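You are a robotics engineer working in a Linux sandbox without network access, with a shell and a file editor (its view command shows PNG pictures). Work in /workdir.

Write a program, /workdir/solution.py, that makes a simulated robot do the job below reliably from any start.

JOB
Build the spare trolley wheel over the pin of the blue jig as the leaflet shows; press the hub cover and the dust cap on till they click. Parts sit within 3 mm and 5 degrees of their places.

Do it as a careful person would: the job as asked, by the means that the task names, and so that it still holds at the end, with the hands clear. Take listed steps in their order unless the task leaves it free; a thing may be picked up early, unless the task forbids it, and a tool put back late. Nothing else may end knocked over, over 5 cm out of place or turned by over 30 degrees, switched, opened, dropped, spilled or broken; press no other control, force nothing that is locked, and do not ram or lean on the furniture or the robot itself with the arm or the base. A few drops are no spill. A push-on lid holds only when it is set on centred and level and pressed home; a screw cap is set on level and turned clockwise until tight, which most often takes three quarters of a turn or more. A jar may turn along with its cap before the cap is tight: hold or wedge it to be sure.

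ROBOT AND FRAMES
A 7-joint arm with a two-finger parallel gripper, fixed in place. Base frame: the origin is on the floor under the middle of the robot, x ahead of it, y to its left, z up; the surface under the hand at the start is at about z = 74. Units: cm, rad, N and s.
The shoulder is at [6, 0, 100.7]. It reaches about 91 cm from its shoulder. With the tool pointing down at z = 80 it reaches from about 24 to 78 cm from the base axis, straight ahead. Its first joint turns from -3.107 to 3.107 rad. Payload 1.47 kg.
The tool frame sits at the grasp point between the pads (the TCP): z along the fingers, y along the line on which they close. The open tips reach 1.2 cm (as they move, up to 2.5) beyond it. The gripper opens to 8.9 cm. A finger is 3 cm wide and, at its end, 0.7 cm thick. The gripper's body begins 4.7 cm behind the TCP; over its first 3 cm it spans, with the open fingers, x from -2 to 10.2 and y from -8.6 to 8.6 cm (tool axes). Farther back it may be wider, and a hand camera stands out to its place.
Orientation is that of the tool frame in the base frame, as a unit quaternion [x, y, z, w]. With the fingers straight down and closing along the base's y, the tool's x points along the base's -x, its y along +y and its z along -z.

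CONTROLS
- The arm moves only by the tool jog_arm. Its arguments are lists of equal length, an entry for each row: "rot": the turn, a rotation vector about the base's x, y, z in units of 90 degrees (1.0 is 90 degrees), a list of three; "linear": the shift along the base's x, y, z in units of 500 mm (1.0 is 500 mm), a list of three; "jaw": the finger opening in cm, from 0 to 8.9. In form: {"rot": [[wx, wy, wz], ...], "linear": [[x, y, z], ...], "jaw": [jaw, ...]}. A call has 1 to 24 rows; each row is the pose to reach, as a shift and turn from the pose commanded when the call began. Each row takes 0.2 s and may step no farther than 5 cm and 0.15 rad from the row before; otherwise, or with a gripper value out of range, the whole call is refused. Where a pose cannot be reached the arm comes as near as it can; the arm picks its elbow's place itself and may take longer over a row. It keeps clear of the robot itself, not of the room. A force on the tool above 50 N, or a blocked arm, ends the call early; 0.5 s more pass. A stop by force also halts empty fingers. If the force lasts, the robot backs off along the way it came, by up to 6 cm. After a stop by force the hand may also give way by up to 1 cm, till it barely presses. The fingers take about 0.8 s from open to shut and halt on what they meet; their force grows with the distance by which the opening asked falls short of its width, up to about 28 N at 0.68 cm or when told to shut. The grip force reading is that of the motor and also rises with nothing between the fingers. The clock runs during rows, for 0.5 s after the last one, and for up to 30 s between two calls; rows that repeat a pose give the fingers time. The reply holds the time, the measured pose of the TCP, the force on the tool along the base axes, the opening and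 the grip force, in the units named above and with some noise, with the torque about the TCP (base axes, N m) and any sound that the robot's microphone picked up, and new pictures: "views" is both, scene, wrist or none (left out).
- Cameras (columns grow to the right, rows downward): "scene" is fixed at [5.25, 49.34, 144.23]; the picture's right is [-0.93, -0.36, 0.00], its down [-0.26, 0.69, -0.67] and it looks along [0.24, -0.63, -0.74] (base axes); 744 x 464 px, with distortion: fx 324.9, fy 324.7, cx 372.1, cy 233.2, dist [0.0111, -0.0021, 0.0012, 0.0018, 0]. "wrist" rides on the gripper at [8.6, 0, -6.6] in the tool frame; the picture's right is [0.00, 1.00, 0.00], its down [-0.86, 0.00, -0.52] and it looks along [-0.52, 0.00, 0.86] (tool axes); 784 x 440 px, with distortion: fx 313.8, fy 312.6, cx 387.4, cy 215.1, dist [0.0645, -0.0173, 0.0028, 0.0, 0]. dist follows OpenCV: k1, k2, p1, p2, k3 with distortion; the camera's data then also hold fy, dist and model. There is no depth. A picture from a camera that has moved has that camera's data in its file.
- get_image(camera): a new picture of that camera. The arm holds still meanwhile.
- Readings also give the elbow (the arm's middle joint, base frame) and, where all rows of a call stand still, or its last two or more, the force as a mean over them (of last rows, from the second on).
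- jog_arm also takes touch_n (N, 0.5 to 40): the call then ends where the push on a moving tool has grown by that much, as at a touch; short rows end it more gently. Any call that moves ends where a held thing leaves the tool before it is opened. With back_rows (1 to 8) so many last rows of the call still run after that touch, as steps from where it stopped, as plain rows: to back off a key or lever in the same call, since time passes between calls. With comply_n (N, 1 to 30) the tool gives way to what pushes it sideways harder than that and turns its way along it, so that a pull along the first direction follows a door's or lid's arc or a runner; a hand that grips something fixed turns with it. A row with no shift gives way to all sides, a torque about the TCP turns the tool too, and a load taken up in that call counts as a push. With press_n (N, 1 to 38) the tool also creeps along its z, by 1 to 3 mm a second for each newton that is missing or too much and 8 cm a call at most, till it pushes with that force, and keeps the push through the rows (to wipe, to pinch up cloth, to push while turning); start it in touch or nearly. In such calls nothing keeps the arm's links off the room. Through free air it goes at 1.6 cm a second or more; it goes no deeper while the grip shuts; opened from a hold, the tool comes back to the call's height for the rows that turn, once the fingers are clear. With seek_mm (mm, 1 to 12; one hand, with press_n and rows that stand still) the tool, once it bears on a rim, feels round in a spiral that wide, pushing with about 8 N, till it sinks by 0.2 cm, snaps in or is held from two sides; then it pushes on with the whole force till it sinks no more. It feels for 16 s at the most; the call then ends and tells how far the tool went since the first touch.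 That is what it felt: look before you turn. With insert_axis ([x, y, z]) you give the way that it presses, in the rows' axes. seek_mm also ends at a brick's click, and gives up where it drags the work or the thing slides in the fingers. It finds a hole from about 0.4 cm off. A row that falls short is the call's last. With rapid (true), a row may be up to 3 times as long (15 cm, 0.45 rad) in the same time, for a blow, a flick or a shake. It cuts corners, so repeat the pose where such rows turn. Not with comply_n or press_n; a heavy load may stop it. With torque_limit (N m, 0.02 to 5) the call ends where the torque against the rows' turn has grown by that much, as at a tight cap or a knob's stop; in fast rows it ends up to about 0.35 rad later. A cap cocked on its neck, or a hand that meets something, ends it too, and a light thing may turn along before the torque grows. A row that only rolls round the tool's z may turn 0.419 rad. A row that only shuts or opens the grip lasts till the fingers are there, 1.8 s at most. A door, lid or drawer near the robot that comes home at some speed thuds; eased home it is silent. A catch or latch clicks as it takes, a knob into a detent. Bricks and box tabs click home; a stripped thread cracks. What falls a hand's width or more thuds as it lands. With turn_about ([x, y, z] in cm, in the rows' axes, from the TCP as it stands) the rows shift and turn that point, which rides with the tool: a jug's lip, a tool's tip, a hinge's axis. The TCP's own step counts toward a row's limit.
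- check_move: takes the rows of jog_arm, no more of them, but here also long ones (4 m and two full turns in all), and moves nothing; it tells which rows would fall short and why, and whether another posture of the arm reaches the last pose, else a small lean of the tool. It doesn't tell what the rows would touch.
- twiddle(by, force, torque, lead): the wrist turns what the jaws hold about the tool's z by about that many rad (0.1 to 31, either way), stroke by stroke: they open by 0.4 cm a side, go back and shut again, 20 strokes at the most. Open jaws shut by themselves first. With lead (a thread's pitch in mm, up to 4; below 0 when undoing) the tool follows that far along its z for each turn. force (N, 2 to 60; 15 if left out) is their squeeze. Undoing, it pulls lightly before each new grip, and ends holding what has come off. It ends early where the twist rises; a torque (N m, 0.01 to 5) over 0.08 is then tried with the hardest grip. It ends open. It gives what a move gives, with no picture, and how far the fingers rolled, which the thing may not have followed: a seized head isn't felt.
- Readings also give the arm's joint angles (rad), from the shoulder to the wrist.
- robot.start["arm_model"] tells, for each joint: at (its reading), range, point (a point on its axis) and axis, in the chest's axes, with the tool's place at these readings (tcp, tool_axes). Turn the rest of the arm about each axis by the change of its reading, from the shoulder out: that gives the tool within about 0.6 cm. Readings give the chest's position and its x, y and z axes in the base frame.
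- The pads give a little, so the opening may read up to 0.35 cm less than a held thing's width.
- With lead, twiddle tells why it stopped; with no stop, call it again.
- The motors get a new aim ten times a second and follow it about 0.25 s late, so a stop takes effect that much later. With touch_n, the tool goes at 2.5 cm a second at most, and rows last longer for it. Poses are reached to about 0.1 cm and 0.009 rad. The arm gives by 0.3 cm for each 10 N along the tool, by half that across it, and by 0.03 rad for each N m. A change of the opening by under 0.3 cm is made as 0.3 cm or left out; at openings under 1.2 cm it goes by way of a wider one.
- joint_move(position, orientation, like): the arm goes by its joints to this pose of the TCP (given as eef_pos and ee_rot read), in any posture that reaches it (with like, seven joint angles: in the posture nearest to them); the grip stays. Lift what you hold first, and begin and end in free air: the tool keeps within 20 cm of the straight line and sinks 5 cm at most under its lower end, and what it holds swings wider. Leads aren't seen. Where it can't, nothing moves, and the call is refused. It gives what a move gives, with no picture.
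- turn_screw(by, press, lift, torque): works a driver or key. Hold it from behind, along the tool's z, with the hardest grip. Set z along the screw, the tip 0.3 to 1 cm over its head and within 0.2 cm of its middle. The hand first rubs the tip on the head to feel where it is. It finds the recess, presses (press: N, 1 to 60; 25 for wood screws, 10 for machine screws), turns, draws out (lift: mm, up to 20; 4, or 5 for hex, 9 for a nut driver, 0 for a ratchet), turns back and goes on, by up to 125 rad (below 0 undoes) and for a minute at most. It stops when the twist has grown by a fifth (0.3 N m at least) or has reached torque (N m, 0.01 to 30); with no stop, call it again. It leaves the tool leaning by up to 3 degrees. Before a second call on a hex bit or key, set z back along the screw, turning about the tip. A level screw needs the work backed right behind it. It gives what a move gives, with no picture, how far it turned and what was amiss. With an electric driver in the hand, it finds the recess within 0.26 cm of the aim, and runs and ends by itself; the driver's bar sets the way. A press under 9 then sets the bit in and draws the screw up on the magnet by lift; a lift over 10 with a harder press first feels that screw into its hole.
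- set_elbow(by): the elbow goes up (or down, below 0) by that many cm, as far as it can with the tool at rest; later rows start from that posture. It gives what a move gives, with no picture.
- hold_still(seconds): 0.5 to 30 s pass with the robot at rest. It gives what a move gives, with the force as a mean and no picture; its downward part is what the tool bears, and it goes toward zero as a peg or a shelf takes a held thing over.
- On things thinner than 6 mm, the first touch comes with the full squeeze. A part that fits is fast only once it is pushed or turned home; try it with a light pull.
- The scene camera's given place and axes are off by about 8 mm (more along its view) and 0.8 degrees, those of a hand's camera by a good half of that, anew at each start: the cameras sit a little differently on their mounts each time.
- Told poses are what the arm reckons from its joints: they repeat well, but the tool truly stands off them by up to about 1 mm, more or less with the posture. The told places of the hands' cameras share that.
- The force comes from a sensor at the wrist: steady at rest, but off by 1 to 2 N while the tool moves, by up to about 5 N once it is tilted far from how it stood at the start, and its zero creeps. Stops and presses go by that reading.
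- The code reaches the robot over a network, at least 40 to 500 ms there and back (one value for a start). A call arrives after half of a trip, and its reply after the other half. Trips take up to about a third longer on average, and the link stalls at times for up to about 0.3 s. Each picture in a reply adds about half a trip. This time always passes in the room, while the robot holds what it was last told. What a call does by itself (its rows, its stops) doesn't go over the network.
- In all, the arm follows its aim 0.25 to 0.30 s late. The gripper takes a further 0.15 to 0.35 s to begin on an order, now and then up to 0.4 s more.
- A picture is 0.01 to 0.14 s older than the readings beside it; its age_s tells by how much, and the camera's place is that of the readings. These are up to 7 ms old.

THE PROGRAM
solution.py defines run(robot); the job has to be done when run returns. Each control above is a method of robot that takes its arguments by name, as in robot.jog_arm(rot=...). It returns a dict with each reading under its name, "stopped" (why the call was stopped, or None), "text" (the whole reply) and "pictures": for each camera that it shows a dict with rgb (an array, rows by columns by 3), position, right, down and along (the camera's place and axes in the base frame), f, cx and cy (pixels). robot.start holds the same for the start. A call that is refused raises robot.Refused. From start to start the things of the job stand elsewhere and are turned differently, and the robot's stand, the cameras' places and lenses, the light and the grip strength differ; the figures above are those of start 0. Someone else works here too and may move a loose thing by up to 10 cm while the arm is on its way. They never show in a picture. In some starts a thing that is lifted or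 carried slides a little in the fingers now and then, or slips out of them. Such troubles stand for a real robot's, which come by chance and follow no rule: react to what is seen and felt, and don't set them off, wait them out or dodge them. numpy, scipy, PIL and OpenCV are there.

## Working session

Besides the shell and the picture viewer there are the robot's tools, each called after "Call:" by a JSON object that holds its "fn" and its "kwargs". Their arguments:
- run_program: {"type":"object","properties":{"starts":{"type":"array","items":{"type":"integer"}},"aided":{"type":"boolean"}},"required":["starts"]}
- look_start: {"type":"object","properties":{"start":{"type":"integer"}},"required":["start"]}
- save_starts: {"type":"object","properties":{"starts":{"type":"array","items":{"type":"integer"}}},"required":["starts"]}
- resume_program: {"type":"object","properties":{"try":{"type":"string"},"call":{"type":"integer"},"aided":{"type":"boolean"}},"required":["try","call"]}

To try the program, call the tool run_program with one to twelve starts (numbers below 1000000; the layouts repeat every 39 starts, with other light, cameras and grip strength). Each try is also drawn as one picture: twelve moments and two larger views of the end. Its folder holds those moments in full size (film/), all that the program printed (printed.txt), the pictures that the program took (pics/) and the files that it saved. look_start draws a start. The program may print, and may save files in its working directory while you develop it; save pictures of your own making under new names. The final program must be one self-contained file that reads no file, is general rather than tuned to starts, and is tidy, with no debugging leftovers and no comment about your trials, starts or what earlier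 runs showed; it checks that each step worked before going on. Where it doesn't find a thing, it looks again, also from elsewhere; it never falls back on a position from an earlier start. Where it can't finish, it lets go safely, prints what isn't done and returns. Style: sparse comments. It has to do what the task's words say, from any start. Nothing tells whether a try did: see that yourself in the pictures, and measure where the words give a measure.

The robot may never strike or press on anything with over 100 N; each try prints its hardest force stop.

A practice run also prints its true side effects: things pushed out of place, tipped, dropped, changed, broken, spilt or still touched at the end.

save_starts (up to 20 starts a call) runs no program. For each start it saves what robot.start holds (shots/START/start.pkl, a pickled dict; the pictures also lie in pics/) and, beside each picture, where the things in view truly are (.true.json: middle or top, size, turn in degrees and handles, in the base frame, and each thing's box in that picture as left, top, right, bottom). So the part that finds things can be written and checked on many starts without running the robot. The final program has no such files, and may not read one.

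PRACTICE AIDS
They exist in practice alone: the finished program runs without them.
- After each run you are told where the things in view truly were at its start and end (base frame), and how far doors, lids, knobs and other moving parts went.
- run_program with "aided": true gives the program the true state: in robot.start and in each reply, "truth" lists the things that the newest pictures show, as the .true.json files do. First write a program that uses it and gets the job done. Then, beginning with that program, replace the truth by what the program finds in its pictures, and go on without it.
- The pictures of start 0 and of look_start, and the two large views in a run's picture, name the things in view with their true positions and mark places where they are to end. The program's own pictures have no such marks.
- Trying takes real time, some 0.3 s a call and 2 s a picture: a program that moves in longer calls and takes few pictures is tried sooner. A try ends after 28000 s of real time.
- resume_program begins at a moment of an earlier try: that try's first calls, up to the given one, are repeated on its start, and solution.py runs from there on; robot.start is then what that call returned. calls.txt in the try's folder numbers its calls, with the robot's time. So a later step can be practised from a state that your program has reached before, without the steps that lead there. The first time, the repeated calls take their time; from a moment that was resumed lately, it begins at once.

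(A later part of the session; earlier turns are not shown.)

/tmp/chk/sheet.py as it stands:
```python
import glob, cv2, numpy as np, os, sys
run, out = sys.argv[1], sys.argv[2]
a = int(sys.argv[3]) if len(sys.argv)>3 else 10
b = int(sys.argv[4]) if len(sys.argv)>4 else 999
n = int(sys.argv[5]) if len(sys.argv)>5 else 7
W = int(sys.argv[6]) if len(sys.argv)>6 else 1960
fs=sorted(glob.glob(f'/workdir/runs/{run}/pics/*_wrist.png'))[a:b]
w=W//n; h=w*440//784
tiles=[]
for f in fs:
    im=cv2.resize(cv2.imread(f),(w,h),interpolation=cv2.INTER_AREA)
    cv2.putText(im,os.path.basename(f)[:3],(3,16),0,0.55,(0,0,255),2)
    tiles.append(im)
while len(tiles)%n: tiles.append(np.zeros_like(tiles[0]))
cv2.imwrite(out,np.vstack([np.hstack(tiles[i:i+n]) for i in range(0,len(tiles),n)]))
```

View /tmp/chk/b.png

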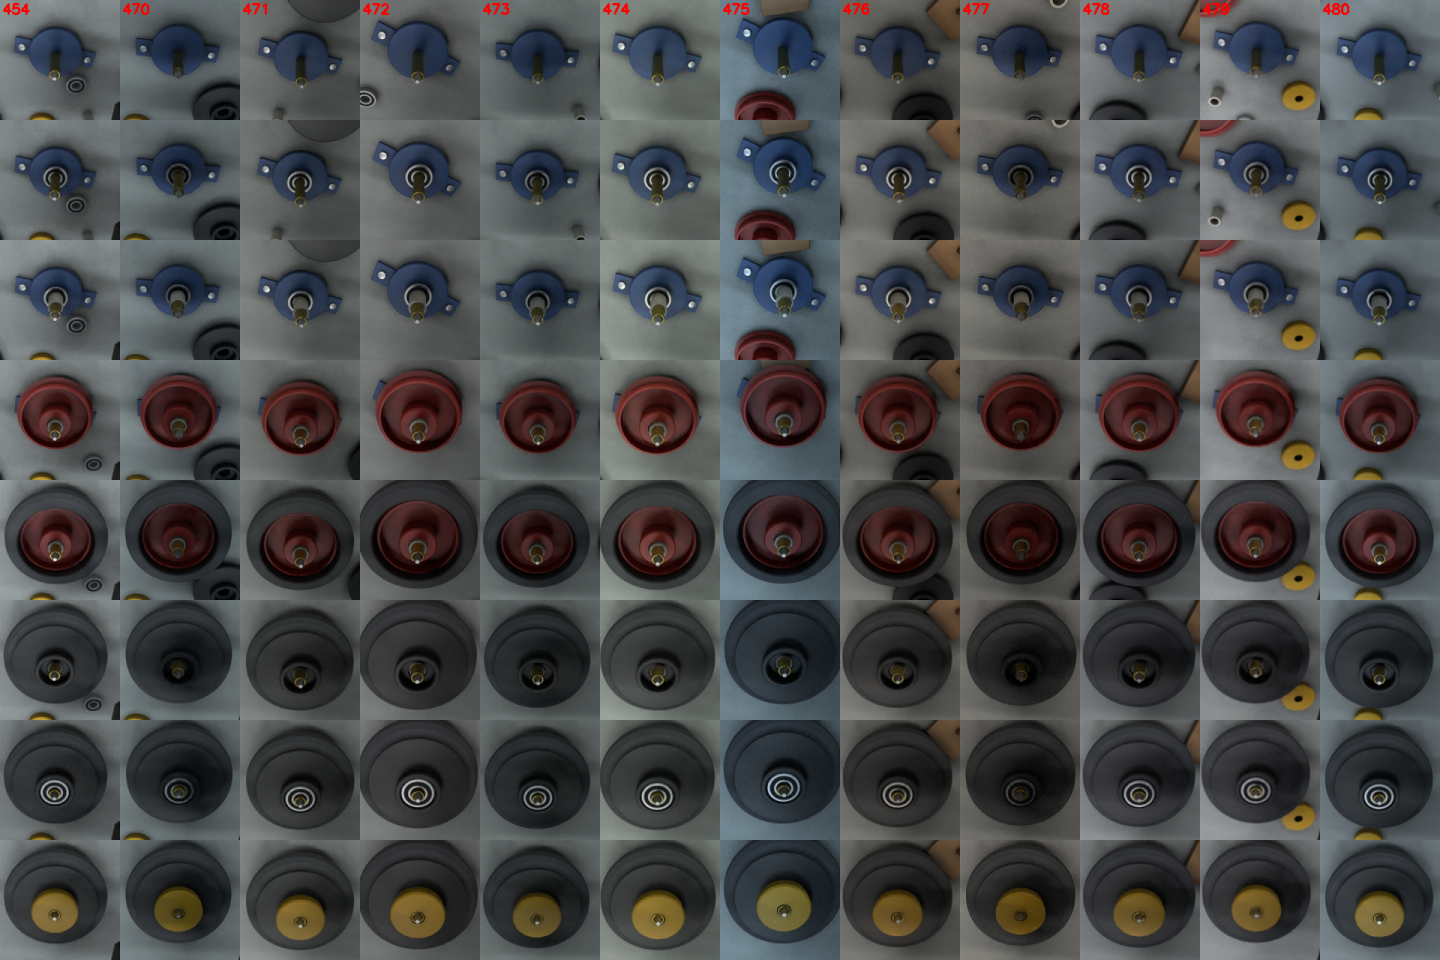

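View /tmp/chk/a.png

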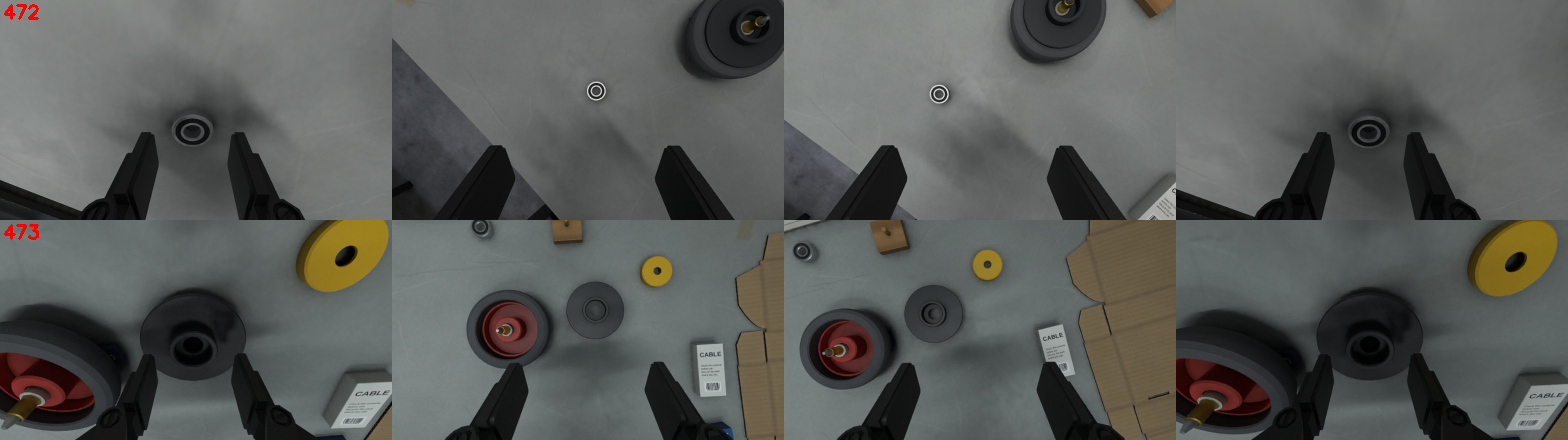

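```bash
cd /workdir && python /tmp/chk/sheet.py 064_start473 /tmp/chk/a.png 22 28 3 1350; grep get_image runs/064_start473/calls.txt | sed -n 22,27p
```

```text
75 130.5 s get_image
78 134.2 s get_image
88 147.3 s get_image
90 152.0 s get_image
94 161.7 s get_image
103 182.3 s get_image
```

View /tmp/chk/a.png

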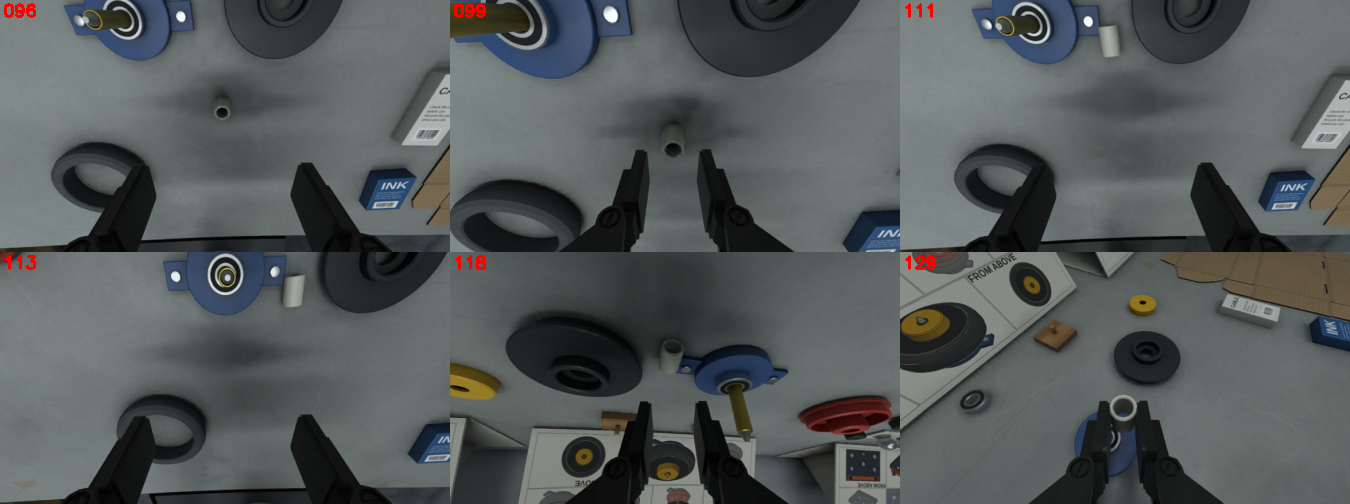

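```bash
cd /workdir && ls -l solution.py && wc -l solution.py && python3 -m py_compile solution.py && echo compiled && grep -nE "DEV|truth|open\(|imwrite|imread|pickle|np\.load|np\.save" solution.py; grep -nE "^(import|from) " solution.py; grep -n "#" solution.py | head -60
```

```text
-rw-r--r-- 1 agent agent 64656 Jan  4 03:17 solution.py
1229 solution.py
compiled
2:from functools import cached_property
4:import cv2
5:import numpy as np
6:from scipy.optimize import least_squares
7:from scipy.signal import fftconvolve
8:from scipy.spatial.transform import Rotation
12:# Half sections (radius, height) of the round things; a trailing 0 marks a corner that shows no clear edge.
239:            # The last move swells the outline: blur makes small things look larger or smaller, not nearer.
345:# Mean and spread of log(R/G), log(B/G) and log(G), taken against the table.
351:# What shows from above: rims (radius, height) and coloured rings (radius, height, colour).
370:# Things that a fallen tube may come to rest on, with the height of their flat face.
451:            # The inner ring of a bearing looks much the same.
623:                # There are more ways from higher up, and with the wrist off its stop.
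659:# A part whose underside is higher above the jig's plate than this still rests on the sleeve's end.
661:# The leaflet's order: each part with its seat above the jig's plate.
664:# Width between the pads, height of the fingers' lowest corner, rise of their end allowed at the part, shift sideways.
668:# For turning a part over: the hand's lean as it grips, its lean as it lets go, and the TCP's height then.
670:# For pressing a part home: the opening, the height on the part at which the finger tips bear, and the most force.
673:# Views of the jig for the camera's calibration: the tool's turn, and its place from the jig in its own axes.
721:        # Leaning back here lets the hand stand the tube up without getting down to the table.
727:            # A tube that lies against something is taken by its ends and laid in the open first.
733:    # Leaning adds reach.
774:            # The shorter way round leads past the wrist's stop.
857:                # Leaning keeps the part in the picture.
873:            # From one side alone, a standing tube looks much like a lying one.
929:        # The pads centre the part and set it square to their closing line.
934:            # The hand has to lie nearly flat to stand the tube up; pointing across keeps the forearm off the table.
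1023:                # A bearing is so close a fit that it binds at some angles.
1033:                # A flat hand reaches below the tube, and has no room to turn.
1121:        # The bare pin has nearly the sleeve's outline.
1177:                # Lifting a tube that is stuck half way would pull out what is inside it.
```

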